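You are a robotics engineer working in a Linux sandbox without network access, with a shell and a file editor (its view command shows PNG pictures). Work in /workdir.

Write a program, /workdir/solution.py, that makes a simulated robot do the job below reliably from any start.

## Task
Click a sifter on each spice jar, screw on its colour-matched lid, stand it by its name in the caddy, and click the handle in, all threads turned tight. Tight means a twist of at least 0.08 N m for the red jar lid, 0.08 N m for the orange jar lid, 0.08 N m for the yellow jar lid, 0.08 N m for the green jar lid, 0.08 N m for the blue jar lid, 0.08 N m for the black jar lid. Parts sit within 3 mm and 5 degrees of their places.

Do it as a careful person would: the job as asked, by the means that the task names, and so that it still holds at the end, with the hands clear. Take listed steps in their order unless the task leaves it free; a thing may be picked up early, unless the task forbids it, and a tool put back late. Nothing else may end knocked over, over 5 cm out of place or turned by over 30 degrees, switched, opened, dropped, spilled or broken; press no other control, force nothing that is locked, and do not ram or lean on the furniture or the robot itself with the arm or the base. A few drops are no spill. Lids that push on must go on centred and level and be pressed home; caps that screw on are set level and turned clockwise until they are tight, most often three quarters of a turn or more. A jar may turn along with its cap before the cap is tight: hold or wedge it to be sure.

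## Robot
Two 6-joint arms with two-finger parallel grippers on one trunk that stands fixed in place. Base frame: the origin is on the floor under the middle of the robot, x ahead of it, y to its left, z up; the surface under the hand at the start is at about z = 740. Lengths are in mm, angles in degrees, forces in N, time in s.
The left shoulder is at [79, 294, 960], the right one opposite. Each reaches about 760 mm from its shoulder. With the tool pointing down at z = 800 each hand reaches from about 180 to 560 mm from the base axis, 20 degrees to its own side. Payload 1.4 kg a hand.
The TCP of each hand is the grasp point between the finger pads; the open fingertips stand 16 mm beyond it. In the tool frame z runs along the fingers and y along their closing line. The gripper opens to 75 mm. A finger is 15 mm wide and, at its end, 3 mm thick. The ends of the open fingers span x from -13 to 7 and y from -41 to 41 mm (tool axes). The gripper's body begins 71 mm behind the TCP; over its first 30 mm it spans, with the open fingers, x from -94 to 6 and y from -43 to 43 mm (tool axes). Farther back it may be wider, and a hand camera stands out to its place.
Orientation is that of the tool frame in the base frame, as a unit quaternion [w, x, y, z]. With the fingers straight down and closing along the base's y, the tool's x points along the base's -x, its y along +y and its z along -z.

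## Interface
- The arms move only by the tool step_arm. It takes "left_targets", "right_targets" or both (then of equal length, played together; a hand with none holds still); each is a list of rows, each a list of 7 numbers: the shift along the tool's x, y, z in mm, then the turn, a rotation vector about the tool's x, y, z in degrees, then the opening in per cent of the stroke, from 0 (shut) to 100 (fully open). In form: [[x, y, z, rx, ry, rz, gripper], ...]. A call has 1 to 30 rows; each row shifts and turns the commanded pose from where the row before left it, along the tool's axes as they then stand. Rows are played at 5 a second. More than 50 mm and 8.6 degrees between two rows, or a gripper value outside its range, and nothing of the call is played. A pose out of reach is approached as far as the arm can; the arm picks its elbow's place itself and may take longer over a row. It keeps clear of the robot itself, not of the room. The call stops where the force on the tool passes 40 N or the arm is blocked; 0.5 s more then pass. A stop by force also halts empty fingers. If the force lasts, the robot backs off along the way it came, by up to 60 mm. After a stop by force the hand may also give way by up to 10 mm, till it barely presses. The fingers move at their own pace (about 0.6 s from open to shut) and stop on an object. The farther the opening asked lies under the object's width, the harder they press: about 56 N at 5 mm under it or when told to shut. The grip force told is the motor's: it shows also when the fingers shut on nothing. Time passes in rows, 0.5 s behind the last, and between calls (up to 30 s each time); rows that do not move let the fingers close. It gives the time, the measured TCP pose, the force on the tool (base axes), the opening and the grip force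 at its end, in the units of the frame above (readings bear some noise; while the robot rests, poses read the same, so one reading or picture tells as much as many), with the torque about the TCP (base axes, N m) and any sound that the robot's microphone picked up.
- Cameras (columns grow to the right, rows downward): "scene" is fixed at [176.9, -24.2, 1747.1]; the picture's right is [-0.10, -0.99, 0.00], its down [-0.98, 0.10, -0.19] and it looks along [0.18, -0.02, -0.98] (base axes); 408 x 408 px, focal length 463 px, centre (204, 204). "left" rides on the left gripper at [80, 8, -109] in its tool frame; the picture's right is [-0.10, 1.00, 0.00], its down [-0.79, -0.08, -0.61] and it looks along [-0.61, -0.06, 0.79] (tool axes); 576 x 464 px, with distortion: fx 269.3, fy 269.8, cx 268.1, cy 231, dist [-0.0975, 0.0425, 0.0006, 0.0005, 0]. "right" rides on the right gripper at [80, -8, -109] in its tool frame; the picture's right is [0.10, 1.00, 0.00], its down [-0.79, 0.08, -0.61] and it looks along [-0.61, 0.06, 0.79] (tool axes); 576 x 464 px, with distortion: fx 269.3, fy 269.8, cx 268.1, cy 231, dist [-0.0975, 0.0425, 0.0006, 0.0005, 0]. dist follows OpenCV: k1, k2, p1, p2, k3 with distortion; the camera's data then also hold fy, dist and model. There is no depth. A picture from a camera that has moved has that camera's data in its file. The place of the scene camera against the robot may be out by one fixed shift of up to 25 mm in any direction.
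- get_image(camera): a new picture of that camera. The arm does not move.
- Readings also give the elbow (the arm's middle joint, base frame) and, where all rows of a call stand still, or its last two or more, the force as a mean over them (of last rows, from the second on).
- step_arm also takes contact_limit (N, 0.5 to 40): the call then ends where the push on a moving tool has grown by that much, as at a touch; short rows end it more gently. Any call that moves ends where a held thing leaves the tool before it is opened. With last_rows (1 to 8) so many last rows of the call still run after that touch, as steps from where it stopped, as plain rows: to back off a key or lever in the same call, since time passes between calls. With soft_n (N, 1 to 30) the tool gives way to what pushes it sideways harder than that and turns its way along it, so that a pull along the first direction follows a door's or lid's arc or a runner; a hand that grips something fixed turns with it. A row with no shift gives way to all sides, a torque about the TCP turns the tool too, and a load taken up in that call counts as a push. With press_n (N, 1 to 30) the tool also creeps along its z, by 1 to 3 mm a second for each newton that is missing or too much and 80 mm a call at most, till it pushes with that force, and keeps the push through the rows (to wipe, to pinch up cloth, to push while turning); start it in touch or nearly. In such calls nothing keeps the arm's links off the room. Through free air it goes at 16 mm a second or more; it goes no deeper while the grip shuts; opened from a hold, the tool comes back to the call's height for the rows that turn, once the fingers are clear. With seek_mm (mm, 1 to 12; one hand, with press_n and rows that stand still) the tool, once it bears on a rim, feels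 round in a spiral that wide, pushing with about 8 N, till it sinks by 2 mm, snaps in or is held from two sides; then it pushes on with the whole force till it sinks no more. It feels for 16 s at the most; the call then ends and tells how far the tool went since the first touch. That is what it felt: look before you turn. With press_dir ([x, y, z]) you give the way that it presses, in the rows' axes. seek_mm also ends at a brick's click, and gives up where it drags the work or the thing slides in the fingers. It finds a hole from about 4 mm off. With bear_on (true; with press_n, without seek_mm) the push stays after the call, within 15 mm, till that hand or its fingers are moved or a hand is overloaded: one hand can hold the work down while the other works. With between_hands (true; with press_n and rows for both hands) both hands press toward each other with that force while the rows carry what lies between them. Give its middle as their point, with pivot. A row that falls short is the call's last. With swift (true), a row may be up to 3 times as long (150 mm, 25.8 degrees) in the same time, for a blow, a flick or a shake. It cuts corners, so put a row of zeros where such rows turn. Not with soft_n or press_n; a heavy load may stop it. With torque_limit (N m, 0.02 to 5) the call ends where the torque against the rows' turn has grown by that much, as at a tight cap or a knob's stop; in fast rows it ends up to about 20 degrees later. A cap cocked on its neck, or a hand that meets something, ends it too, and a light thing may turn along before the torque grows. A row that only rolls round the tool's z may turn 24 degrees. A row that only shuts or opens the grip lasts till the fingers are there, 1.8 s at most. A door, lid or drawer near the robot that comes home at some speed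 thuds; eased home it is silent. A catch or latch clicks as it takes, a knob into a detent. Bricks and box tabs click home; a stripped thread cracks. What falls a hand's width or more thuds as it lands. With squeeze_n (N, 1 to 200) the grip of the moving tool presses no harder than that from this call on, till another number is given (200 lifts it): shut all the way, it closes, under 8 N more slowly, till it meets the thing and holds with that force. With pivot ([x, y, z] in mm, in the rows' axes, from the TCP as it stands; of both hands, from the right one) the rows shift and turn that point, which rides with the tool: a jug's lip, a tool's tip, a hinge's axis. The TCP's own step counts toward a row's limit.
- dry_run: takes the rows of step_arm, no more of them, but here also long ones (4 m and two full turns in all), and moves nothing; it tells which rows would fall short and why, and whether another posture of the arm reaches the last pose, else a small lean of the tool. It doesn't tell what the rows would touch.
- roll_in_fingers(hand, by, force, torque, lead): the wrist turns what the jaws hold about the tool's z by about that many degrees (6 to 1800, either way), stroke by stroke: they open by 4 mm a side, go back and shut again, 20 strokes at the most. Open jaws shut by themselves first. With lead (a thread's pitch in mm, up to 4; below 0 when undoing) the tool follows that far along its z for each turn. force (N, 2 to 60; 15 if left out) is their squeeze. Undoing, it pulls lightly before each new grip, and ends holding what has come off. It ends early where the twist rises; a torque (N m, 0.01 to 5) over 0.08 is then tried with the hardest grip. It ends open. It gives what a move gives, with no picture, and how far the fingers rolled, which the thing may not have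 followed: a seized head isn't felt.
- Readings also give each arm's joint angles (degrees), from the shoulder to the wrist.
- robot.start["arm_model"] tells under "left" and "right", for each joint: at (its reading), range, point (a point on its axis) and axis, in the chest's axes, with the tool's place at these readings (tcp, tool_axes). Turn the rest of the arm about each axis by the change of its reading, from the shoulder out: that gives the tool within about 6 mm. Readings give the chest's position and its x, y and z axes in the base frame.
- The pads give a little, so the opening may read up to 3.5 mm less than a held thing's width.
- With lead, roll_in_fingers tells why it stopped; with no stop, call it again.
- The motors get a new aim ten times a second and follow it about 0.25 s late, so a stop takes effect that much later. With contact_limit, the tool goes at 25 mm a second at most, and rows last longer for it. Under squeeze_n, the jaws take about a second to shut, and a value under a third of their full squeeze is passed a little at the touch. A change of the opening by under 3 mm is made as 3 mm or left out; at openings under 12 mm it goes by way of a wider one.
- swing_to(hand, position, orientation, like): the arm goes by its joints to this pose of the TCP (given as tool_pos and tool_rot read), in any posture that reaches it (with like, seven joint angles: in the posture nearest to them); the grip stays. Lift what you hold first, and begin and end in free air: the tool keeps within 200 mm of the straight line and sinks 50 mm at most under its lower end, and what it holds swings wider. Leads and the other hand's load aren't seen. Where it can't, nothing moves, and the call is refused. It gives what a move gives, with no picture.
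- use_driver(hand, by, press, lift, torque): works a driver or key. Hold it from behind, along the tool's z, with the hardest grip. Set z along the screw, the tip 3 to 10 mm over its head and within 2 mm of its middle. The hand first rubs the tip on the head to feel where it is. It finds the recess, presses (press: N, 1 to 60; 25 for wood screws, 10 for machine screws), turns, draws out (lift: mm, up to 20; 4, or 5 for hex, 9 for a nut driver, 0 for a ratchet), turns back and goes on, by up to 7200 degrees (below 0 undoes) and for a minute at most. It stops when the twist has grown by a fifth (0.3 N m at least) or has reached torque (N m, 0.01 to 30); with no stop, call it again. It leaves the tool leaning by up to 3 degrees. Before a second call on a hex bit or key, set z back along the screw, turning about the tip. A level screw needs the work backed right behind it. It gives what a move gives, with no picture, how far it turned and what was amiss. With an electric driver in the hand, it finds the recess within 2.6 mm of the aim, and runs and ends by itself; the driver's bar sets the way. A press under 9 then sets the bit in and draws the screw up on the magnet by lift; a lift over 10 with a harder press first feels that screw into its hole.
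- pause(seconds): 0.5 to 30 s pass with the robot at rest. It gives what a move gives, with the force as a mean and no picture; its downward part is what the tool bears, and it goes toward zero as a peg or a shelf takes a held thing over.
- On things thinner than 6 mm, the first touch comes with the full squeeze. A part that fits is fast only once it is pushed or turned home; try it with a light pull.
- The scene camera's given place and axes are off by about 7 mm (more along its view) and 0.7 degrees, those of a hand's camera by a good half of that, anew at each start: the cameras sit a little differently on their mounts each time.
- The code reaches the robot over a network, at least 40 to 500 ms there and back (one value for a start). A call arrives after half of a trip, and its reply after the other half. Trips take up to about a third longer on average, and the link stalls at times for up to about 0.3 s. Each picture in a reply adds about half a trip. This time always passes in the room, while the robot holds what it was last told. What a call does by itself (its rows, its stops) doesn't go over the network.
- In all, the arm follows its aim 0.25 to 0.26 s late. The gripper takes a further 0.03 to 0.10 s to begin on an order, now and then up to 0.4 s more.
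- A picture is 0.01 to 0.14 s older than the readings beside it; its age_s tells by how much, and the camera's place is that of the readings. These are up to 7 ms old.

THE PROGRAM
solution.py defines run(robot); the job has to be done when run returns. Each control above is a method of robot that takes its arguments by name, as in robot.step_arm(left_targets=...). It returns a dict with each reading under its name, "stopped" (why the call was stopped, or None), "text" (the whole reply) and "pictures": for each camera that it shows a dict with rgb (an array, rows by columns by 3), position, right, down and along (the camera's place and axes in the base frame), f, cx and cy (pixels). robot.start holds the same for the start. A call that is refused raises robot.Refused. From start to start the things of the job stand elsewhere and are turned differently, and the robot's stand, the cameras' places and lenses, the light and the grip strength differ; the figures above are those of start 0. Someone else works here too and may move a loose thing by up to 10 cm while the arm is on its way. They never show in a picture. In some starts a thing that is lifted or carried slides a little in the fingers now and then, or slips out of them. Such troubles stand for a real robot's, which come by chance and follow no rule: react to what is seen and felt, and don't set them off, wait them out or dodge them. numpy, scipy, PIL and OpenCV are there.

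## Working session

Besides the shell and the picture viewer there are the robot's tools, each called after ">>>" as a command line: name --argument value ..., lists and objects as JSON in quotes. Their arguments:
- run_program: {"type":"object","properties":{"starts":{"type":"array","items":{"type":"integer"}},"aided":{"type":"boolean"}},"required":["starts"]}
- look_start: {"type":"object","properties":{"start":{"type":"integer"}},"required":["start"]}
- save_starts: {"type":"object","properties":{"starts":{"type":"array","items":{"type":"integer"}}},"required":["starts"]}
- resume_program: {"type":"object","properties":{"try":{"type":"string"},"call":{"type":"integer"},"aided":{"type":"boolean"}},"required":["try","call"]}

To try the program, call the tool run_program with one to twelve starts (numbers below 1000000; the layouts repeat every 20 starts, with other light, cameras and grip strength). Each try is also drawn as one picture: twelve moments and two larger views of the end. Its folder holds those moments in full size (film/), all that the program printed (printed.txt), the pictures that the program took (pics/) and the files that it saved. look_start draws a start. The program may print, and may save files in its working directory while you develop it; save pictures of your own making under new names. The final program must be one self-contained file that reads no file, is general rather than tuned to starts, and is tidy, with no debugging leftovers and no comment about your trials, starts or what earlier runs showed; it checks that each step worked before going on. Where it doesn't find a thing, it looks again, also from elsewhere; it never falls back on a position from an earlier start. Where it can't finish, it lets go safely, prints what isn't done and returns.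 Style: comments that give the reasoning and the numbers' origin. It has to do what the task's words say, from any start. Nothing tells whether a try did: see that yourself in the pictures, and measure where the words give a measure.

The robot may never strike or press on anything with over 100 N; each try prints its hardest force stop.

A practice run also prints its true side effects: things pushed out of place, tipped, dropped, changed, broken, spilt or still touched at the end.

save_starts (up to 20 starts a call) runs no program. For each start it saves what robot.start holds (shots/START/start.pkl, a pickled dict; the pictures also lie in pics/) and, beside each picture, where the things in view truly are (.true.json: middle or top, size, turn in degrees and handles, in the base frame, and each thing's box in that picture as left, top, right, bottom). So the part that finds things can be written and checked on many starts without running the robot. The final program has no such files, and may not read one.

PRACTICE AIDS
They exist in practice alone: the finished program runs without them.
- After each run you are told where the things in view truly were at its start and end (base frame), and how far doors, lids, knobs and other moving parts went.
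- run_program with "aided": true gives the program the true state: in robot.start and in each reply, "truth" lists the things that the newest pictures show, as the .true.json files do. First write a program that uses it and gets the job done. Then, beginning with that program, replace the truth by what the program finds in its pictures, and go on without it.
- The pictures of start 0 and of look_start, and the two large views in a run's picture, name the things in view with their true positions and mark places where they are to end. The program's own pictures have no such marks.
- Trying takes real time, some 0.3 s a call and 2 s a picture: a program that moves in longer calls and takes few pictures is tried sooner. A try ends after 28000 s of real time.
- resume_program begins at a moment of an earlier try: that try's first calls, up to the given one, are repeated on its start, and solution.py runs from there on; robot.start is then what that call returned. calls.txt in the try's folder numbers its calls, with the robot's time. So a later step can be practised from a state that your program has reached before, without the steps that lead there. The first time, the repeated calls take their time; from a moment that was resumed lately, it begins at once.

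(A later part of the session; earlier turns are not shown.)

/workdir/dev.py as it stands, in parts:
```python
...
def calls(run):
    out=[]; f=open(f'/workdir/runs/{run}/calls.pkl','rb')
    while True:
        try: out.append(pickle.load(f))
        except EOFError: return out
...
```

>>> run_program --starts '[108,109,110,111,112,113,114,115,116,117,118,119]'

```text
start 108: the program ran to its end; ended at 1253 s after 698 calls; force stops 0; side effects: none; picture: runs/041_start108/film.png
truly, at the start (base frame, mm): spice caddy middle [531.0, -105.0, 755.0], turned -25.0 degrees; paprika jar middle [581.0, -350.0, 780.0], turned -115.0 degrees; cayenne jar middle [430.0, -380.0, 780.0], turned -22.0 degrees; curry jar middle [462.0, -270.0, 780.0], turned -36.0 degrees; thyme jar middle [646.0, -268.0, 780.0], turned -126.0 degrees; garlic jar middle [502.0, -369.0, 780.0], turned -101.0 degrees; pepper jar middle [452.0, -460.0, 780.0], turned -40.0 degrees; sifter middle [313.0, -258.0, 745.0], turned -95.0 degrees; red jar lid middle [438.0, 122.0, 751.0], turned -87.0 degrees; sifter middle [282.0, -150.0, 745.0], turned -85.0 degrees; orange jar lid middle [521.0, 118.0, 751.0], turned -93.0 degrees; sifter middle [254.0, -39.0, 745.0], turned -51.0 degrees; yellow jar lid middle [286.0, 33.0, 751.0], turned -87.0 degrees; sifter middle [367.0, -181.0, 745.0], turned -103.0 degrees; green jar lid middle [428.0, 55.0, 751.0], turned -81.0 degrees; sifter middle [345.0, -116.0, 745.0], turned 60.0 degrees
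truly, at the end (base frame, mm): spice caddy middle [531.0, -105.0, 755.0], turned -25.0 degrees; paprika jar middle [457.0, -111.0, 788.0], turned 171.0 degrees; cayenne jar middle [516.0, -138.0, 788.0], turned -6.0 degrees; curry jar middle [575.0, -165.0, 788.0], turned -75.0 degrees; thyme jar middle [485.0, -44.0, 788.0], turned -141.0 degrees; garlic jar middle [545.0, -72.0, 788.0], turned -127.0 degrees; pepper jar middle [605.0, -100.0, 788.0], turned -44.0 degrees; red jar lid middle [457.0, -111.0, 821.0], turned 129.0 degrees; orange jar lid middle [516.0, -138.0, 821.0], turned -153.0 degrees; yellow jar lid middle [575.0, -165.0, 821.0], turned -167.0 degrees; green jar lid middle [485.0, -44.0, 821.0], turned -42.0 degrees; blue jar lid middle [545.0, -72.0, 821.0], turned -87.0 degrees; black jar lid middle [605.0, -100.0, 821.0], turned 143.0 degrees; caddy handle middle [531.0, -104.0, 820.0], turned 155.0 degrees
Setback: the red jar has been moved.
The job is done.

start 109: the program ran to its end; ended at 1428 s after 722 calls; force stops 0; side effects: none; picture: runs/041_start109/film.png
truly, at the start (base frame, mm): spice caddy middle [523.0, 57.0, 755.0], turned -90.0 degrees; paprika jar middle [604.0, -193.0, 780.0], turned -96.0 degrees; cayenne jar middle [456.0, -289.0, 780.0], turned 140.0 degrees; curry jar middle [416.0, -101.0, 780.0], turned -39.0 degrees; thyme jar middle [515.0, -99.0, 780.0], turned 22.0 degrees; garlic jar middle [533.0, -176.0, 780.0], turned -122.0 degrees; pepper jar middle [541.0, -268.0, 780.0], turned -70.0 degrees; sifter middle [374.0, -209.0, 745.0], turned 99.0 degrees; red jar lid middle [438.0, 270.0, 751.0], turned 106.0 degrees; sifter middle [265.0, -15.0, 745.0], turned -119.0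 degrees; orange jar lid middle [511.0, 281.0, 751.0], turned -90.0 degrees; sifter middle [249.0, 94.0, 745.0], turned -109.0 degrees; yellow jar lid middle [278.0, 161.0, 751.0], turned -77.0 degrees; sifter middle [340.0, -32.0, 745.0], turned -170.0 degrees; green jar lid middle [384.0, 161.0, 751.0], turned -78.0 degrees; sifter middle [346.0, 38.0, 745.0], turned -97.0 degrees
truly, at the end (base frame, mm): spice caddy middle [523.0, 57.0, 755.0], turned -90.0 degrees; paprika jar middle [488.0, 122.0, 788.0], turned -111.0 degrees; cayenne jar middle [486.0, 56.0, 788.0], turned 138.0 degrees; curry jar middle [489.0, -11.0, 788.0], turned -174.0 degrees; thyme jar middle [559.0, 123.0, 788.0], turned -31.0 degrees; garlic jar middle [559.0, 56.0, 788.0], turned -83.0 degrees; pepper jar middle [559.0, -9.0, 788.0], turned -96.0 degrees; red jar lid middle [488.0, 122.0, 821.0], turned -33.0 degrees; orange jar lid middle [486.0, 56.0, 821.0], turned 165.0 degrees; yellow jar lid middle [489.0, -11.0, 821.0], turned -128.0 degrees; green jar lid middle [559.0, 123.0, 821.0], turned -174.0 degrees; blue jar lid middle [559.0, 56.0, 821.0], turned -67.0 degrees; black jar lid middle [559.0, -9.0, 821.0], turned -32.0 degrees; caddy handle middle [523.0, 56.0, 820.0], turned -90.0 degrees
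The job is done.

start 110: the program ran to its end; ended at 1490 s after 737 calls; force stops 0; side effects: none; picture: runs/041_start110/film.png
truly, at the start (base frame, mm): spice caddy middle [535.0, -55.0, 755.0], turned -35.0 degrees; paprika jar middle [570.0, -298.0, 780.0], turned 166.0 degrees; cayenne jar middle [336.0, -462.0, 780.0], turned 119.0 degrees; curry jar middle [395.0, -248.0, 780.0], turned -38.0 degrees; thyme jar middle [657.0, -270.0, 780.0], turned 173.0 degrees; garlic jar middle [432.0, -377.0, 780.0], turned 175.0 degrees; pepper jar middle [575.0, -374.0, 780.0], turned -120.0 degrees; sifter middle [331.0, -108.0, 745.0], turned -87.0 degrees; red jar lid middle [410.0, 173.0, 751.0], turned -78.0 degrees; sifter middle [247.0, -62.0, 745.0], turned -85.0 degrees; orange jar lid middle [500.0, 173.0, 751.0], turned -92.0 degrees; sifter middle [255.0, 23.0, 745.0], turned -117.0 degrees; yellow jar lid middle [280.0, 102.0, 751.0], turned -73.0 degrees; sifter middle [252.0, -218.0, 745.0], turned 130.0 degrees; green jar lid middle [431.0, 105.0, 751.0], turned -90.0 degrees; sifter middle [353.0, -35.0, 745.0], turned 139.0 degrees
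truly, at the end (base frame, mm): spice caddy middle [535.0, -55.0, 755.0], turned -35.0 degrees; paprika jar middle [460.0, -48.0, 788.0], turned 99.0 degrees; cayenne jar middle [514.0, -85.0, 788.0], turned 67.0 degrees; curry jar middle [568.0, -122.0, 788.0], turned -75.0 degrees; thyme jar middle [499.0, 12.0, 788.0], turned 156.0 degrees; garlic jar middle [555.0, -25.0, 788.0], turned 166.0 degrees; pepper jar middle [610.0, -63.0, 788.0], turned -117.0 degrees; red jar lid middle [460.0, -48.0, 821.0], turned 88.0 degrees; orange jar lid middle [514.0, -85.0, 821.0], turned 112.0 degrees; yellow jar lid middle [568.0, -122.0, 821.0], turned 167.0 degrees; green jar lid middle [499.0, 12.0, 821.0], turned -175.0 degrees; blue jar lid middle [555.0, -25.0, 821.0], turned -126.0 degrees; black jar lid middle [610.0, -63.0, 821.0], turned 164.0 degrees; caddy handle middle [536.0, -55.0, 820.0], turned -35.0 degrees
The job is done.

start 111: the program ran to its end; ended at 1641 s after 739 calls; force stops 0; side effects: none; picture: runs/041_start111/film.png
truly, at the start (base frame, mm): spice caddy middle [455.0, 39.0, 755.0], turned -171.0 degrees; paprika jar middle [531.0, -202.0, 780.0], turned 153.0 degrees; cayenne jar middle [317.0, -310.0, 780.0], turned -169.0 degrees; curry jar middle [391.0, -143.0, 780.0], turned -177.0 degrees; thyme jar middle [539.0, -110.0, 780.0], turned -113.0 degrees; garlic jar middle [409.0, -292.0, 780.0], turned 73.0 degrees; pepper jar middle [517.0, -283.0, 780.0], turned 174.0 degrees; sifter middle [251.0, -171.0, 745.0], turned -54.0 degrees; red jar lid middle [366.0, 272.0, 751.0], turned 13.0 degrees; sifter middle [221.0, -61.0, 745.0], turned -78.0 degrees; orange jar lid middle [435.0, 273.0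, 751.0], turned -95.0 degrees; sifter middle [198.0, 61.0, 745.0], turned -94.0 degrees; yellow jar lid middle [245.0, 214.0, 751.0], turned 139.0 degrees; sifter middle [326.0, -154.0, 745.0], turned -26.0 degrees; green jar lid middle [390.0, 187.0, 751.0], turned -117.0 degrees; sifter middle [300.0, -85.0, 745.0], turned -27.0 degrees
truly, at the end (base frame, mm): spice caddy middle [455.0, 39.0, 755.0], turned -171.0 degrees; paprika jar middle [514.0, 85.0, 788.0], turned -167.0 degrees; cayenne jar middle [449.0, 74.0, 788.0], turned 178.0 degrees; curry jar middle [383.0, 63.0, 788.0], turned 177.0 degrees; thyme jar middle [525.0, 15.0, 788.0], turned -116.0 degrees; garlic jar middle [460.0, 3.0, 788.0], turned 60.0 degrees; pepper jar middle [395.0, -7.0, 788.0], turned -127.0 degrees; red jar lid middle [514.0, 85.0, 821.0], turned -68.0 degrees; orange jar lid middle [449.0, 74.0, 821.0], turned -110.0 degrees; yellow jar lid middle [383.0, 63.0, 821.0], turned 80.0 degrees; green jar lid middle [525.0, 15.0, 821.0], turned -167.0 degrees; blue jar lid middle [460.0, 3.0, 821.0], turned -82.0 degrees; black jar lid middle [395.0, -7.0, 821.0], turned -166.0 degrees; caddy handle middle [454.0, 39.0, 820.0], turned -171.0 degrees
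The job is done.

start 112: the program ran to its end; ended at 1471 s after 771 calls; force stops 0; side effects: none; picture: runs/041_start112/film.png
truly, at the start (base frame, mm): spice caddy middle [473.0, -61.0, 755.0], turned -82.0 degrees; paprika jar middle [595.0, -280.0, 780.0], turned 166.0 degrees; cayenne jar middle [369.0, -349.0, 780.0], turned -45.0 degrees; curry jar middle [443.0, -239.0, 780.0], turned -68.0 degrees; thyme jar middle [618.0, -159.0, 780.0], turned -111.0 degrees; garlic jar middle [516.0, -258.0, 780.0], turned -6.0 degrees; pepper jar middle [501.0, -363.0, 780.0], turned -167.0 degrees; sifter middle [372.0, -225.0, 745.0], turned -119.0 degrees; red jar lid middle [397.0, 174.0, 751.0], turned -79.0 degrees; sifter middle [247.0, -76.0, 745.0], turned -93.0 degrees; orange jar lid middle [542.0, 179.0, 751.0], turned -87.0 degrees; sifter middle [243.0, -10.0, 745.0], turned -77.0 degrees; yellow jar lid middle [311.0, 69.0, 751.0], turned -86.0 degrees; sifter middle [309.0, -163.0, 745.0], turned -93.0 degrees; green jar lid middle [398.0, 97.0, 751.0], turned -99.0 degrees; sifter middle [321.0, -99.0, 745.0], turned -93.0 degrees
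truly, at the end (base frame, mm): spice caddy middle [473.0, -61.0, 755.0], turned -82.0 degrees; paprika jar middle [429.0, 1.0, 788.0], turned 175.0 degrees; cayenne jar middle [436.0, -65.0, 788.0], turned 36.0 degrees; curry jar middle [446.0, -130.0, 788.0], turned -31.0 degrees; thyme jar middle [498.0, 8.0, 788.0], turned -90.0 degrees; garlic jar middle [507.0, -57.0, 788.0], turned 8.0 degrees; pepper jar middle [518.0, -122.0, 788.0], turned 85.0 degrees; red jar lid middle [429.0, 1.0, 821.0], turned -173.0 degrees; orange jar lid middle [436.0, -65.0, 821.0], turned -93.0 degrees; yellow jar lid middle [446.0, -130.0, 821.0], turned -87.0 degrees; green jar lid middle [498.0, 8.0, 821.0], turned -44.0 degrees; blue jar lid middle [507.0, -57.0, 821.0], turned 148.0 degrees; black jar lid middle [518.0, -122.0, 821.0], turned 101.0 degrees; caddy handle middle [473.0, -62.0, 820.0], turned -82.0 degrees
Setback: the orange lid is gone from its place, and may be in the way.
The job is done.

start 113: the program ran to its end; ended at 1410 s after 703 calls; force stops 0; side effects: none; picture: runs/041_start113/film.png
truly, at the start (base frame, mm): spice caddy middle [570.0, 3.0, 755.0], turned -97.0 degrees; paprika jar middle [675.0, -233.0, 780.0], turned -104.0 degrees; cayenne jar middle [410.0, -289.0, 780.0], turned 143.0 degrees; curry jar middle [492.0, -160.0, 780.0], turned -26.0 degrees; thyme jar middle [681.0, -157.0, 780.0], turned 128.0 degrees; garlic jar middle [507.0, -285.0, 780.0], turned -118.0 degrees; pepper jar middle [579.0, -270.0, 780.0], turned 82.0 degrees; sifter middle [320.0, -104.0, 745.0], turned -101.0 degrees; red jar lid middle [444.0, 245.0, 751.0], turned -51.0 degrees; sifter middle [325.0, -37.0,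 745.0], turned -105.0 degrees; orange jar lid middle [545.0, 220.0, 751.0], turned -88.0 degrees; sifter middle [324.0, 39.0, 745.0], turned -66.0 degrees; yellow jar lid middle [348.0, 138.0, 751.0], turned -139.0 degrees; sifter middle [395.0, -107.0, 745.0], turned 20.0 degrees; green jar lid middle [462.0, 165.0, 751.0], turned -101.0 degrees; sifter middle [416.0, -20.0, 745.0], turned -66.0 degrees
truly, at the end (base frame, mm): spice caddy middle [570.0, 3.0, 755.0], turned -97.0 degrees; paprika jar middle [542.0, 73.0, 788.0], turned -178.0 degrees; cayenne jar middle [534.0, 7.0, 788.0], turned 145.0 degrees; curry jar middle [525.0, -58.0, 788.0], turned -25.0 degrees; thyme jar middle [613.0, 63.0, 788.0], turned 140.0 degrees; garlic jar middle [606.0, -1.0, 788.0], turned -140.0 degrees; pepper jar middle [596.0, -68.0, 788.0], turned 95.0 degrees; red jar lid middle [542.0, 73.0, 821.0], turned 124.0 degrees; orange jar lid middle [534.0, 7.0, 821.0], turned 146.0 degrees; yellow jar lid middle [525.0, -58.0, 821.0], turned 82.0 degrees; green jar lid middle [613.0, 63.0, 821.0], turned -125.0 degrees; blue jar lid middle [606.0, -1.0, 821.0], turned 77.0 degrees; black jar lid middle [596.0, -68.0, 821.0], turned -122.0 degrees; caddy handle middle [570.0, 2.0, 820.0], turned -97.0 degrees
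The job is done.

start 114: the program ran to its end; ended at 1588 s after 759 calls; force stops 0; side effects: none; picture: runs/041_start114/film.png
truly, at the start (base frame, mm): spice caddy middle [568.0, 38.0, 755.0], turned -5.0 degrees; paprika jar middle [659.0, -173.0, 780.0], turned -100.0 degrees; cayenne jar middle [373.0, -254.0, 780.0], turned 124.0 degrees; curry jar middle [472.0, -126.0, 780.0], turned 32.0 degrees; thyme jar middle [576.0, -129.0, 780.0], turned 93.0 degrees; garlic jar middle [502.0, -211.0, 780.0], turned -146.0 degrees; pepper jar middle [586.0, -292.0, 780.0], turned 90.0 degrees; sifter middle [311.0, -168.0, 745.0], turned -107.0 degrees; red jar lid middle [424.0, 284.0, 751.0], turned -89.0 degrees; sifter middle [280.0, -53.0, 745.0], turned -61.0 degrees; orange jar lid middle [558.0, 251.0, 751.0], turned -79.0 degrees; sifter middle [257.0, 159.0, 745.0], turned -92.0 degrees; yellow jar lid middle [344.0, 192.0, 751.0], turned -61.0 degrees; sifter middle [392.0, -130.0, 745.0], turned -33.0 degrees; green jar lid middle [432.0, 195.0, 751.0], turned -94.0 degrees; sifter middle [350.0, 3.0, 745.0], turned -71.0 degrees
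truly, at the end (base frame, mm): spice caddy middle [568.0, 38.0, 755.0], turned -5.0 degrees; paprika jar middle [498.0, 7.0, 788.0], turned -140.0 degrees; cayenne jar middle [563.0, 1.0, 788.0], turned 116.0 degrees; curry jar middle [631.0, -3.0, 788.0], turned 23.0 degrees; thyme jar middle [505.0, 80.0, 788.0], turned 133.0 degrees; garlic jar middle [571.0, 74.0, 788.0], turned -150.0 degrees; pepper jar middle [636.0, 68.0, 788.0], turned -42.0 degrees; red jar lid middle [498.0, 7.0, 821.0], turned 155.0 degrees; orange jar lid middle [563.0, 1.0, 821.0], turned 145.0 degrees; yellow jar lid middle [631.0, -3.0, 821.0], turned -114.0 degrees; green jar lid middle [505.0, 80.0, 821.0], turned -102.0 degrees; blue jar lid middle [571.0, 74.0, 821.0], turned 9.0 degrees; black jar lid middle [636.0, 68.0, 821.0], turned 48.0 degrees; caddy handle middle [567.0, 38.0, 820.0], turned 174.0 degrees
Setback: the right arm stopped in row 9 (right hand): the held thing left the tool.
The job is done.

start 115: the program ran to its end; ended at 1496 s after 756 calls; force stops 0; side effects: none; picture: runs/041_start115/film.png
truly, at the start (base frame, mm): spice caddy middle [534.0, 32.0, 755.0], turned -2.0 degrees; paprika jar middle [536.0, -227.0, 780.0], turned -107.0 degrees; cayenne jar middle [373.0, -310.0, 780.0], turned 49.0 degrees; curry jar middle [382.0, -130.0, 780.0], turned -35.0 degrees; thyme jar middle [687.0, -123.0, 780.0], turned 116.0 degrees; garlic jar middle [461.0, -250.0, 780.0], turned 115.0 degrees; pepper jar middle [609.0, -184.0, 780.0], turned 0.0 degrees; sifter middle [305.0, -147.0, 745.0], turned -95.0 degrees; red jar lid middle [430.0, 277.0, 751.0], turned -86.0 degrees; sifter middle [257.0, -84.0, 745.0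], turned -98.0 degrees; orange jar lid middle [513.0, 279.0, 751.0], turned -1.0 degrees; sifter middle [262.0, -3.0, 745.0], turned -101.0 degrees; yellow jar lid middle [299.0, 173.0, 751.0], turned -79.0 degrees; sifter middle [345.0, -48.0, 745.0], turned 76.0 degrees; green jar lid middle [434.0, 189.0, 751.0], turned -85.0 degrees; sifter middle [344.0, 28.0, 745.0], turned -78.0 degrees
truly, at the end (base frame, mm): spice caddy middle [534.0, 32.0, 755.0], turned -2.0 degrees; paprika jar middle [466.0, -2.0, 788.0], turned -138.0 degrees; cayenne jar middle [531.0, -5.0, 788.0], turned 34.0 degrees; curry jar middle [597.0, -7.0, 788.0], turned -82.0 degrees; thyme jar middle [468.0, 72.0, 788.0], turned 163.0 degrees; garlic jar middle [535.0, 68.0, 788.0], turned 106.0 degrees; pepper jar middle [602.0, 65.0, 788.0], turned 12.0 degrees; red jar lid middle [466.0, -2.0, 821.0], turned 104.0 degrees; orange jar lid middle [531.0, -5.0, 821.0], turned -27.0 degrees; yellow jar lid middle [597.0, -7.0, 821.0], turned -42.0 degrees; green jar lid middle [468.0, 72.0, 821.0], turned -144.0 degrees; blue jar lid middle [535.0, 68.0, 821.0], turned 130.0 degrees; black jar lid middle [602.0, 65.0, 821.0], turned -121.0 degrees; caddy handle middle [535.0, 32.0, 820.0], turned -2.0 degrees
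Setback: the sifter has been moved.
The job is done.

start 116: the program ran to its end; ended at 1559 s after 759 calls; force stops 0; side effects: none; picture: runs/041_start116/film.png
truly, at the start (base frame, mm): spice caddy middle [441.0, 75.0, 755.0], turned -91.0 degrees; paprika jar middle [572.0, -150.0, 780.0], turned -98.0 degrees; cayenne jar middle [329.0, -115.0, 780.0], turned 78.0 degrees; curry jar middle [462.0, -81.0, 780.0], turned -66.0 degrees; thyme jar middle [577.0, -33.0, 780.0], turned 172.0 degrees; garlic jar middle [462.0, -152.0, 780.0], turned -92.0 degrees; pepper jar middle [573.0, -236.0, 780.0], turned -171.0 degrees; sifter middle [221.0, -71.0, 745.0], turned -115.0 degrees; red jar lid middle [388.0, 347.0, 751.0], turned -70.0 degrees; sifter middle [221.0, 77.0, 745.0], turned -62.0 degrees; orange jar lid middle [467.0, 331.0, 751.0], turned -82.0 degrees; sifter middle [229.0, 164.0, 745.0], turned -82.0 degrees; yellow jar lid middle [251.0, 238.0, 751.0], turned 56.0 degrees; sifter middle [307.0, 13.0, 745.0], turned 5.0 degrees; green jar lid middle [343.0, 239.0, 751.0], turned -104.0 degrees; sifter middle [319.0, 71.0, 745.0], turned 77.0 degrees
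truly, at the end (base frame, mm): spice caddy middle [442.0, 74.0, 755.0], turned -91.0 degrees; paprika jar middle [406.0, 140.0, 788.0], turned -94.0 degrees; cayenne jar middle [404.0, 74.0, 788.0], turned 42.0 degrees; curry jar middle [405.0, 10.0, 788.0], turned -150.0 degrees; thyme jar middle [478.0, 139.0, 788.0], turned 175.0 degrees; garlic jar middle [477.0, 73.0, 788.0], turned -109.0 degrees; pepper jar middle [477.0, 7.0, 788.0], turned -172.0 degrees; red jar lid middle [406.0, 140.0, 821.0], turned -53.0 degrees; orange jar lid middle [404.0, 74.0, 821.0], turned -43.0 degrees; yellow jar lid middle [405.0, 10.0, 821.0], turned 33.0 degrees; green jar lid middle [478.0, 139.0, 821.0], turned -167.0 degrees; blue jar lid middle [477.0, 73.0, 821.0], turned -72.0 degrees; black jar lid middle [477.0, 7.0, 821.0], turned 37.0 degrees; caddy handle middle [442.0, 75.0, 820.0], turned 89.0 degrees
Setback: the orange lid has been moved.
Setback: the orange lid doesn't lie in the fingers as it should.
The job is done.

start 117: the program ran to its end; ended at 1479 s after 794 calls; force stops 0; side effects: none; picture: runs/041_start117/film.png
truly, at the start (base frame, mm): spice caddy middle [507.0, 11.0, 755.0], turned -16.0 degrees; paprika jar middle [608.0, -262.0, 780.0], turned -156.0 degrees; cayenne jar middle [352.0, -342.0, 780.0], turned 72.0 degrees; curry jar middle [467.0, -153.0, 780.0], turned 67.0 degrees; thyme jar middle [582.0, -163.0, 780.0], turned 102.0 degrees; garlic jar middle [427.0, -279.0, 780.0], turned -95.0 degrees; pepper jar middle [522.0, -273.0, 780.0], turned 82.0 degrees; sifter middle [273.0, -163.0, 745.0], turned -92.0 degrees; red jar lid middle [361.0, 235.0, 751.0], turned -91.0 degrees; sifter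 middle [343.0, -125.0, 745.0], turned -96.0 degrees; orange jar lid middle [436.0, 234.0, 751.0], turned -87.0 degrees; sifter middle [234.0, -26.0, 745.0], turned -90.0 degrees; yellow jar lid middle [260.0, 169.0, 751.0], turned -75.0 degrees; sifter middle [263.0, -94.0, 745.0], turned -74.0 degrees; green jar lid middle [339.0, 140.0, 751.0], turned 178.0 degrees; sifter middle [336.0, -43.0, 745.0], turned -22.0 degrees
truly, at the end (base frame, mm): spice caddy middle [507.0, 11.0, 755.0], turned -16.0 degrees; paprika jar middle [433.0, -6.0, 788.0], turned 167.0 degrees; cayenne jar middle [496.0, -24.0, 788.0], turned 56.0 degrees; curry jar middle [560.0, -42.0, 788.0], turned 46.0 degrees; thyme jar middle [452.0, 63.0, 788.0], turned -73.0 degrees; garlic jar middle [516.0, 45.0, 788.0], turned -101.0 degrees; pepper jar middle [579.0, 28.0, 788.0], turned 95.0 degrees; red jar lid middle [433.0, -6.0, 821.0], turned -177.0 degrees; orange jar lid middle [496.0, -24.0, 821.0], turned 99.0 degrees; yellow jar lid middle [560.0, -42.0, 821.0], turned -22.0 degrees; green jar lid middle [452.0, 63.0, 821.0], turned 29.0 degrees; blue jar lid middle [516.0, 45.0, 821.0], turned -174.0 degrees; black jar lid middle [579.0, 28.0, 821.0], turned 157.0 degrees; caddy handle middle [507.0, 11.0, 820.0], turned 164.0 degrees
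The job is done.

start 118: the program ran to its end; ended at 1745 s after 898 calls; force stops 0; side effects: none; picture: runs/041_start118/film.png
truly, at the start (base frame, mm): spice caddy middle [505.0, 35.0, 755.0], turned -96.0 degrees; paprika jar middle [575.0, -145.0, 780.0], turned -101.0 degrees; cayenne jar middle [368.0, -285.0, 780.0], turned -123.0 degrees; curry jar middle [461.0, -124.0, 780.0], turned -55.0 degrees; thyme jar middle [644.0, -145.0, 780.0], turned 176.0 degrees; garlic jar middle [501.0, -218.0, 780.0], turned -61.0 degrees; pepper jar middle [622.0, -231.0, 780.0], turned -86.0 degrees; sifter middle [282.0, -153.0, 745.0], turned -91.0 degrees; red jar lid middle [398.0, 301.0, 751.0], turned -164.0 degrees; sifter middle [261.0, -49.0, 745.0], turned -95.0 degrees; orange jar lid middle [477.0, 309.0, 751.0], turned 56.0 degrees; sifter middle [249.0, 34.0, 745.0], turned -79.0 degrees; yellow jar lid middle [335.0, 177.0, 751.0], turned 43.0 degrees; sifter middle [329.0, -92.0, 745.0], turned -66.0 degrees; green jar lid middle [421.0, 213.0, 751.0], turned -96.0 degrees; sifter middle [370.0, 28.0, 745.0], turned 123.0 degrees
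truly, at the end (base frame, mm): spice caddy middle [505.0, 35.0, 755.0], turned -96.0 degrees; paprika jar middle [476.0, 104.0, 788.0], turned -144.0 degrees; cayenne jar middle [469.0, 40.0, 788.0], turned -133.0 degrees; curry jar middle [463.0, -26.0, 788.0], turned -102.0 degrees; thyme jar middle [547.0, 96.0, 788.0], turned -177.0 degrees; garlic jar middle [540.0, 32.0, 788.0], turned -50.0 degrees; pepper jar middle [533.0, -33.0, 788.0], turned -91.0 degrees; red jar lid middle [476.0, 104.0, 821.0], turned 127.0 degrees; orange jar lid middle [469.0, 40.0, 821.0], turned -43.0 degrees; yellow jar lid middle [463.0, -26.0, 821.0], turned -60.0 degrees; green jar lid middle [547.0, 96.0, 821.0], turned -142.0 degrees; blue jar lid middle [540.0, 32.0, 821.0], turned 5.0 degrees; black jar lid middle [533.0, -33.0, 821.0], turned 2.0 degrees; caddy handle middle [505.0, 35.0, 820.0], turned -96.0 degrees
Setback: the red jar has been moved.
Setback: the right arm stopped in row 7 (right hand): the held thing left the tool.
Setback: the left arm stopped in row 9 (left hand): the held thing left the tool.
Setback: the orange jar keeps landing on the rim of the caddy.
Setback: the left arm stopped in row 6 (left hand): the held thing left the tool.
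Setback: the left arm stopped in row 7 (left hand): the held thing left the tool.
The job is done.

start 119: the program ran to its end; ended at 1364 s after 719 calls; force stops 0; side effects: none; picture: runs/041_start119/film.png
truly, at the start (base frame, mm): spice caddy middle [512.0, -68.0, 755.0], turned -93.0 degrees; paprika jar middle [601.0, -305.0, 780.0], turned -116.0 degrees; cayenne jar middle [423.0, -378.0, 780.0], turned -145.0 degrees; curry jar middle [438.0, -247.0, 780.0], turned -87.0 degrees; thyme jar middle [543.0, -226.0, 780.0], turned -113.0 degrees; garlic jar middle [503.0, -344.0, 780.0], turned -88.0 degrees; pepper jar middle [703.0, -385.0, 780.0], turned 134.0 degrees; sifter middle [264.0, -181.0, 745.0], turned -51.0 degrees; red jar lid middle [421.0, 183.0, 751.0], turned -86.0 degrees; sifter middle [290.0, -68.0, 745.0], turned -76.0 degrees; orange jar lid middle [528.0, 169.0, 751.0], turned 105.0 degrees; sifter middle [262.0, -2.0, 745.0], turned -22.0 degrees; yellow jar lid middle [303.0, 112.0, 751.0], turned 75.0 degrees; sifter middle [373.0, -188.0, 745.0], turned 7.0 degrees; green jar lid middle [430.0, 104.0, 751.0], turned -106.0 degrees; sifter middle [362.0, -87.0, 745.0], turned -29.0 degrees
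truly, at the end (base frame, mm): spice caddy middle [512.0, -68.0, 755.0], turned -93.0 degrees; paprika jar middle [478.0, -1.0, 788.0], turned -129.0 degrees; cayenne jar middle [475.0, -66.0, 788.0], turned -132.0 degrees; curry jar middle [472.0, -131.0, 788.0], turned 8.0 degrees; thyme jar middle [550.0, -4.0, 788.0], turned -119.0 degrees; garlic jar middle [547.0, -71.0, 788.0], turned -87.0 degrees; pepper jar middle [543.0, -136.0, 788.0], turned 123.0 degrees; red jar lid middle [478.0, -1.0, 821.0], turned -42.0 degrees; orange jar lid middle [475.0, -66.0, 821.0], turned 39.0 degrees; yellow jar lid middle [472.0, -131.0, 821.0], turned 49.0 degrees; green jar lid middle [550.0, -4.0, 821.0], turned -162.0 degrees; blue jar lid middle [547.0, -71.0, 821.0], turned 81.0 degrees; black jar lid middle [543.0, -136.0, 821.0], turned -150.0 degrees; caddy handle middle [512.0, -68.0, 820.0], turned -93.0 degrees
The job is done.
```

```bash
cd /workdir; ls runs/041_start118 | head; ls runs/041_start118/film | head -20; sed -n 1,12p runs/041_start118/calls.txt | cut -c1-260; cat > chk.py <<'EOF'
import numpy as np
W=[(-66,-36),(0,-36),(66,-36),(-66,36),(0,36),(66,36)]
D={108:((531,-105,-25),[(457,-111),(516,-138),(575,-165),(485,-44),(545,-72),(605,-100)],(531,-104,155)),
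109:((523,57,-90),[(488,122),(486,56),(489,-11),(559,123),(559,56),(559,-9)],(523,56,-90)),
110:((535,-55,-35),[(460,-48),(514,-85),(568,-122),(499,12),(555,-25),(610,-63)],(536,-55,-35)),
111:((455,39,-171),[(514,85),(449,74),(383,63),(525,15),(460,3),(395,-7)],(454,39,-171)),
112:((473,-61,-82),[(429,1),(436,-65),(446,-130),(498,8),(507,-57),(518,-122)],(473,-62,-82)),
113:((570,3,-97),[(542,73),(534,7),(525,-58),(613,63),(606,-1),(596,-68)],(570,2,-97)),
114:((568,38,-5),[(498,7),(563,1),(631,-3),(505,80),(571,74),(636,68)],(567,38,174)),
115:((534,32,-2),[(466,-2),(531,-5),(597,-7),(468,72),(535,68),(602,65)],(535,32,-2)),
116:((442,74,-91),[(406,140),(404,74),(405,10),(478,139),(477,73),(477,7)],(442,75,89)),
117:((507,11,-16),[(433,-6),(496,-24),(560,-42),(452,63),(516,45),(579,28)],(507,11,164)),
118:((505,35,-96),[(476,104),(469,40),(463,-26),(547,96),(540,32),(533,-33)],(505,35,-96)),
119:((512,-68,-93),[(478,-1),(475,-66),(472,-131),(550,-4),(547,-71),(543,-136)],(512,-68,-93))}
for s,(c,j,h) in D.items():
    a=np.radians(c[2]);R=np.array([[np.cos(a),-np.sin(a)],[np.sin(a),np.cos(a)]])
    e=np.linalg.norm(np.array(W)@R.T+c[:2]-np.array(j),axis=1)
    print(s,'jars off wells (mm, from rounded truth):',e.round(1),'handle',np.hypot(h[0]-c[0],h[1]-c[1]).round(1),(h[2]-c[2]+90)%180-90)
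EOF
python chk.py
```

```text
calls.txt
film
film.png
pics
printed.txt
solution.py
00_0s.png
01_38s.png
02_109s.png
03_180s.png
04_284s.png
05_445s.png
06_675s.png
07_835s.png
08_1031s.png
09_1270s.png
10_1679s.png
11_1745s.png
1 0.1 s get_image
2 4.3 s step_arm
3 7.2 s step_arm
4 7.4 s get_image
5 15.8 s step_arm
6 16.0 s get_image
7 18.7 s step_arm
8 18.9 s get_image
9 21.8 s step_arm
10 22.0 s get_image
11 26.8 s step_arm
12 26.9 s get_image
108 jars off wells (mm, from rounded truth): [1.6 0.4 0.8 1.5 1.3 1.1] handle 1.0 0
109 jars off wells (mm, from rounded truth): [1.4 1.4 2.8 0.  1.  0. ] handle 1.0 0
110 jars off wells (mm, from rounded truth): [1.4 0.6 0.5 2.6 0.8 0.5] handle 1.0 0
111 jars off wells (mm, from rounded truth): [0.6 0.7 1.7 1.5 0.8 0.5] handle 1.0 0
112 jars off wells (mm, from rounded truth): [1.9 1.7 1.5 2.  1.9 0.7] handle 1.0 0
113 jars off wells (mm, from rounded truth): [0.3 0.5 1.2 1.4 0.5 2. ] handle 1.0 0
114 jars off wells (mm, from rounded truth): [1.4 2.2 0.7 0.5 0.2 0.9] handle 1.0 -1
115 jars off wells (mm, from rounded truth): [0.8 2.  1.8 2.2 0.3 1. ] handle 1.0 0
116 jars off wells (mm, from rounded truth): [1.3 2.1 1.4 1.2 1.1 0.4] handle 1.0 0
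117 jars off wells (mm, from rounded truth): [0.9 1.1 0.6 1.7 1.1 1.5] handle 0.0 0
118 jars off wells (mm, from rounded truth): [0.4 1.3 1.1 1.1 1.1 1.7] handle 0.0 0
119 jars off wells (mm, from rounded truth): [1.7 1.1 1.2 1.4 1.5 1.5] handle 0.0 0
```

View /workdir/runs/041_start118/film.png

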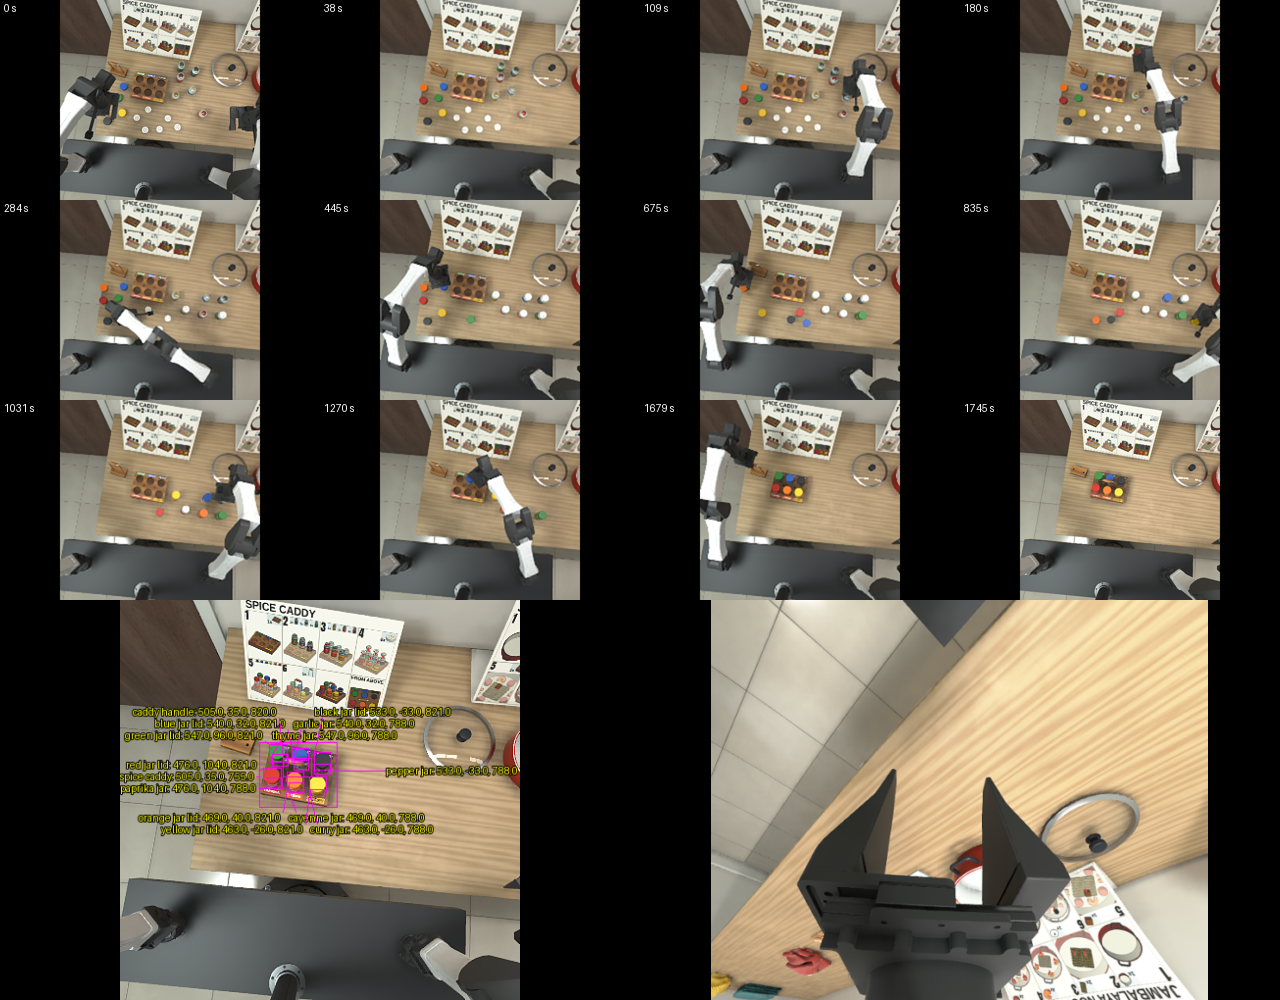

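```bash
cd /workdir && for s in 114 116 118; do echo == $s; grep -vE "^[0-9]+ [0-9.]+ s (step_arm|get_image)$" runs/041_start$s/calls.txt | head -40; ls runs/041_start$s/pics | wc -l; done; ls runs/041_start118/pics | head -8; cat sh.py; cat raw.py; python - <<'EOF'
import json,glob
f=sorted(glob.glob('/workdir/shots/20/**/*.true.json',recursive=True))[0]
print(open(f).read()[:600])
EOF
```

```text
== 114
61 142.8 s swing_to
219 435.1 s swing_to
314
== 116
338
== 118
36 82.8 s swing_to
213 410.8 s swing_to
239 455.3 s swing_to
244 466.6 s swing_to
785 1532.4 s swing_to
813 1585.8 s swing_to
863 1672.2 s swing_to
865 1675.7 s swing_to
396
000_left.json
000_left.png
000_right.json
000_right.png
000_scene.json
000_scene.png
001_scene.json
001_scene.png
"""sh.py run:pic[:x0,y0,x1,y1] ... -> v/a.png (annotated pictures; coordinates in the 2x image)"""
from dev import *
ims=[]; cols=2; sc=1
for a in sys.argv[1:]:
    if a[0]=='c': cols=int(a[1:]); continue
    if a[0]=='s': sc=float(a[1:]); continue
    p=a.split(':'); run=p[0] if '_' in p[0] else glob.glob(f'runs/{p[0]}_*')[0][5:]
    for k in p[1].split(','):
        raw=k[0]=='r'; k=int(k.lstrip('r'))
        im=cv2.resize(cv2.imread(pic_files(run)[k-1]),None,fx=2,fy=2,interpolation=cv2.INTER_CUBIC) if raw else cv2.imread(f'runs/{run}/ann/{k:03d}.jpg')
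        if len(p)>2: x0,y0,x1,y1=map(int,p[2].split(',')); im=im[y0:y1,x0:x1]
        im=cv2.resize(im,None,fx=sc,fy=sc,interpolation=cv2.INTER_AREA if sc<1 else cv2.INTER_CUBIC)
        ims.append(cv2.putText(im.copy(),f'{run} {k}',(5,16),0,.5,(0,0,255),1))
sheet(ims,cols)
"""raw.py cols scale run:name,name[:crop] -> v/a.png"""
from dev import *
ims=[]; cols=int(sys.argv[1]); sc=float(sys.argv[2])
for a in sys.argv[3:]:
    p=a.split(':')
    for k in p[1].split(','):
        f=glob.glob(f'runs/{p[0]}/pics/{int(k):03d}_*.png')[0]; im=cv2.imread(f)
        if len(p)>2: x0,y0,x1,y1=map(int,p[2].split(',')); im=im[y0:y1,x0:x1]
        im=cv2.resize(im,None,fx=sc,fy=sc,interpolation=cv2.INTER_AREA if sc<1 else cv2.INTER_CUBIC)
        ims.append(cv2.putText(im.copy(),f'{p[0]} {k}',(5,16),0,.5,(0,0,255),1))
sheet(ims,cols)
{"time_s": 0.0, "things": [{"name": "spice caddy", "centre": [507.0, -5.0, 755.0], "size": [204.0, 160.0, 30.0], "yaw": 75.0, "tilt": 0, "foot_top_z": [740.0, 770.0], "box": [60, 181, 211, 282]}, {"name": "paprika jar", "centre": [531.0, -250.0, 780.0], "size": [45.0, 45.0, 80.0], "yaw": -115.0, "tilt": 0, "foot_top_z": [740.0, 820.0], "box": [-34, 243, 33, 294]}, {"name": "cayenne jar", "centre": [397.0, -362.0, 780.0], "size": [45.0, 45.0, 80.0], "yaw": -12.0, "tilt": 0, "foot_top_z": [740.0, 820.0]}, {"name": "curry jar", "centre": [343.0, -176.0, 780.0], "size": [45.0, 45.0, 80.0], "yaw": 
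```

```bash
cd /workdir && python - <<'EOF'
for s,cs in ((114,(61,219)),(118,(36,213,239,244,785,813,863,865))):
    n=0
    for l in open(f'runs/041_start{s}/calls.txt'):
        p=l.split()
        if p[3]=='get_image': n+=1
        if int(p[0]) in cs: print(s,p[0],p[1],'last pic',n)
EOF
```

```text
114 61 142.8 last pic 21
114 219 435.1 last pic 59
118 36 82.8 last pic 14
118 213 410.8 last pic 61
118 239 455.3 last pic 68
118 244 466.6 last pic 69
118 785 1532.4 last pic 168
118 813 1585.8 last pic 174
118 863 1672.2 last pic 186
118 865 1675.7 last pic 186
```

```bash
cd /workdir && python raw.py 4 0.62 041_start118:60,61,62,63,67,68,69,70,166,168,169,171,174,175,177,186,187,189 041_start114:59,60
```

```text
Traceback (most recent call last):
  File "/workdir/raw.py", line 7, in <module>
    f=glob.glob(f'runs/{p[0]}/pics/{int(k):03d}_*.png')[0]; im=cv2.imread(f)
      ~~~~~~~~~~~~~~~~~~~~~~~~~~~~~~~~~~~~~~~~~~~~~~~~~^^^
IndexError: list index out of range
```

View /workdir/v/a.png

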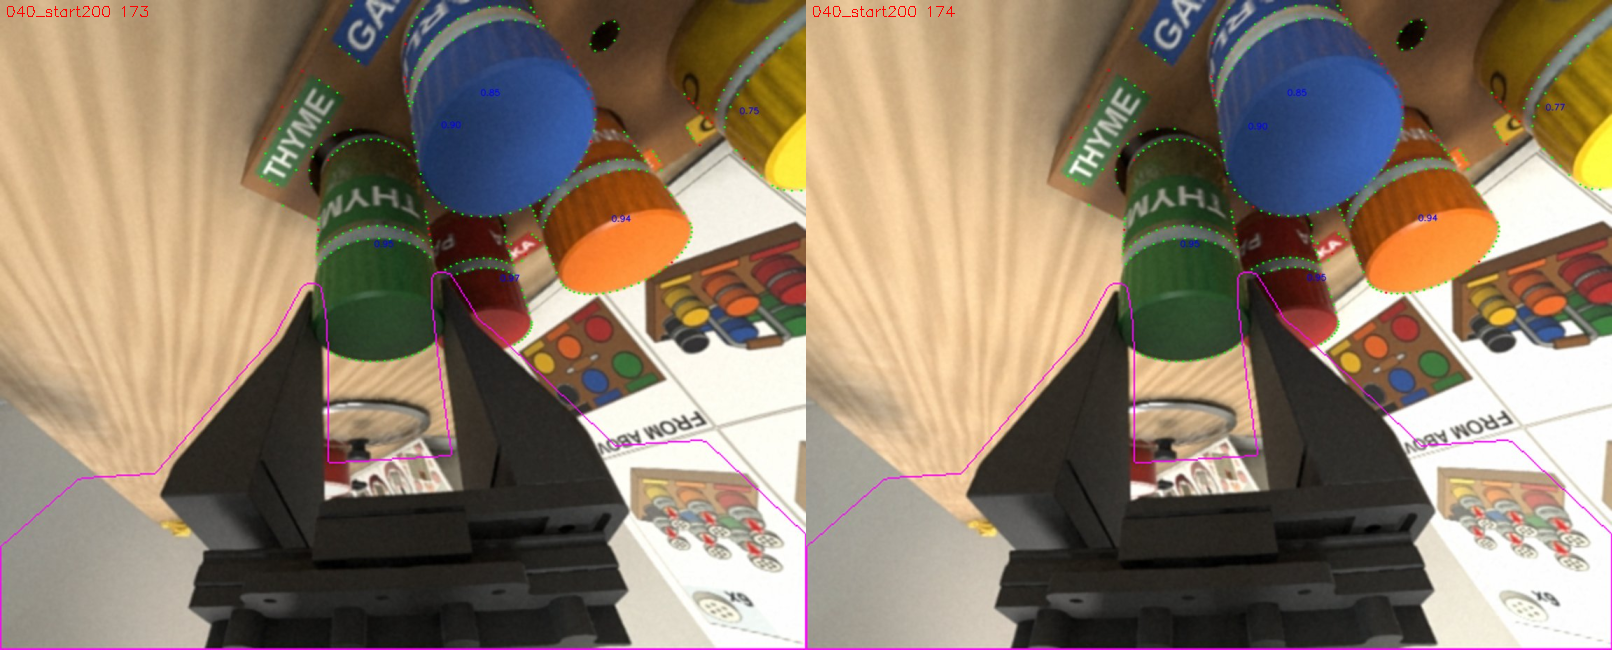

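```bash
cd /workdir && ls runs/041_start118/pics/*.png | xargs -n1 basename | tr '\n' ' ' | cut -c1-900; echo; ls runs/041_start118/pics/*.png | tail -3; grep -n "def pic_files" -A6 dev.py; grep -c get_image runs/041_start118/calls.txt
```

```text
000_left.png 000_right.png 000_scene.png 001_scene.png 005_scene.png 008_left.png 010_left.png 013_left.png 015_left.png 019_left.png 023_right.png 026_right.png 028_right.png 031_right.png 034_right.png 037_right.png 040_right.png 054_scene.png 057_right.png 063_right.png 066_right.png 071_right.png 073_right.png 081_right.png 083_right.png 088_right.png 091_right.png 098_right.png 100_right.png 105_right.png 107_right.png 115_right.png 117_right.png 122_right.png 124_right.png 126_right.png 132_right.png 134_right.png 141_right.png 144_right.png 146_right.png 154_right.png 156_right.png 165_right.png 167_right.png 169_right.png 176_right.png 178_right.png 185_right.png 187_right.png 189_right.png 195_right.png 197_right.png 204_right.png 207_right.png 209_right.png 214_right.png 216_right.png 226_right.png 228_right.png 230_right.png 237_right.png 239_right.png 250_right.png 254_left.p

runs/041_start118/pics/952_left.png
runs/041_start118/pics/960_left.png
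runs/041_start118/pics/963_scene.png
26:def pic_files(run):
27-    fs=sorted(glob.glob(f'/workdir/runs/{run}/pics/*.png'),key=lambda f:int(os.path.basename(f).split('_')[0])); return [f for f in fs if not os.path.basename(f).startswith('000_')]
28-def with_rgb(run,k,r):
29-    r=dict(r); r['pictures']={c:dict(p,rgb=cv2.imread(f'/workdir/runs/{run}/pics/000_{c}.png' if k<0 else pic_files(run)[k])[:,:,::-1].copy()) for c,p in r['pictures'].items()}; return r
30-class End(BaseException): pass
31-class Replay:
32-    class Refused(Exception): pass
195
```

```bash
cd /workdir && python sh.py c4 s0.33 041_start118:r60,r61,r62,r63,r67,r68,r69,r70,r166,r168,r169,r171,r174,r175,r177,r186,r187,r189 041_start114:r59,r60 && echo ok
```

```text
ok
```

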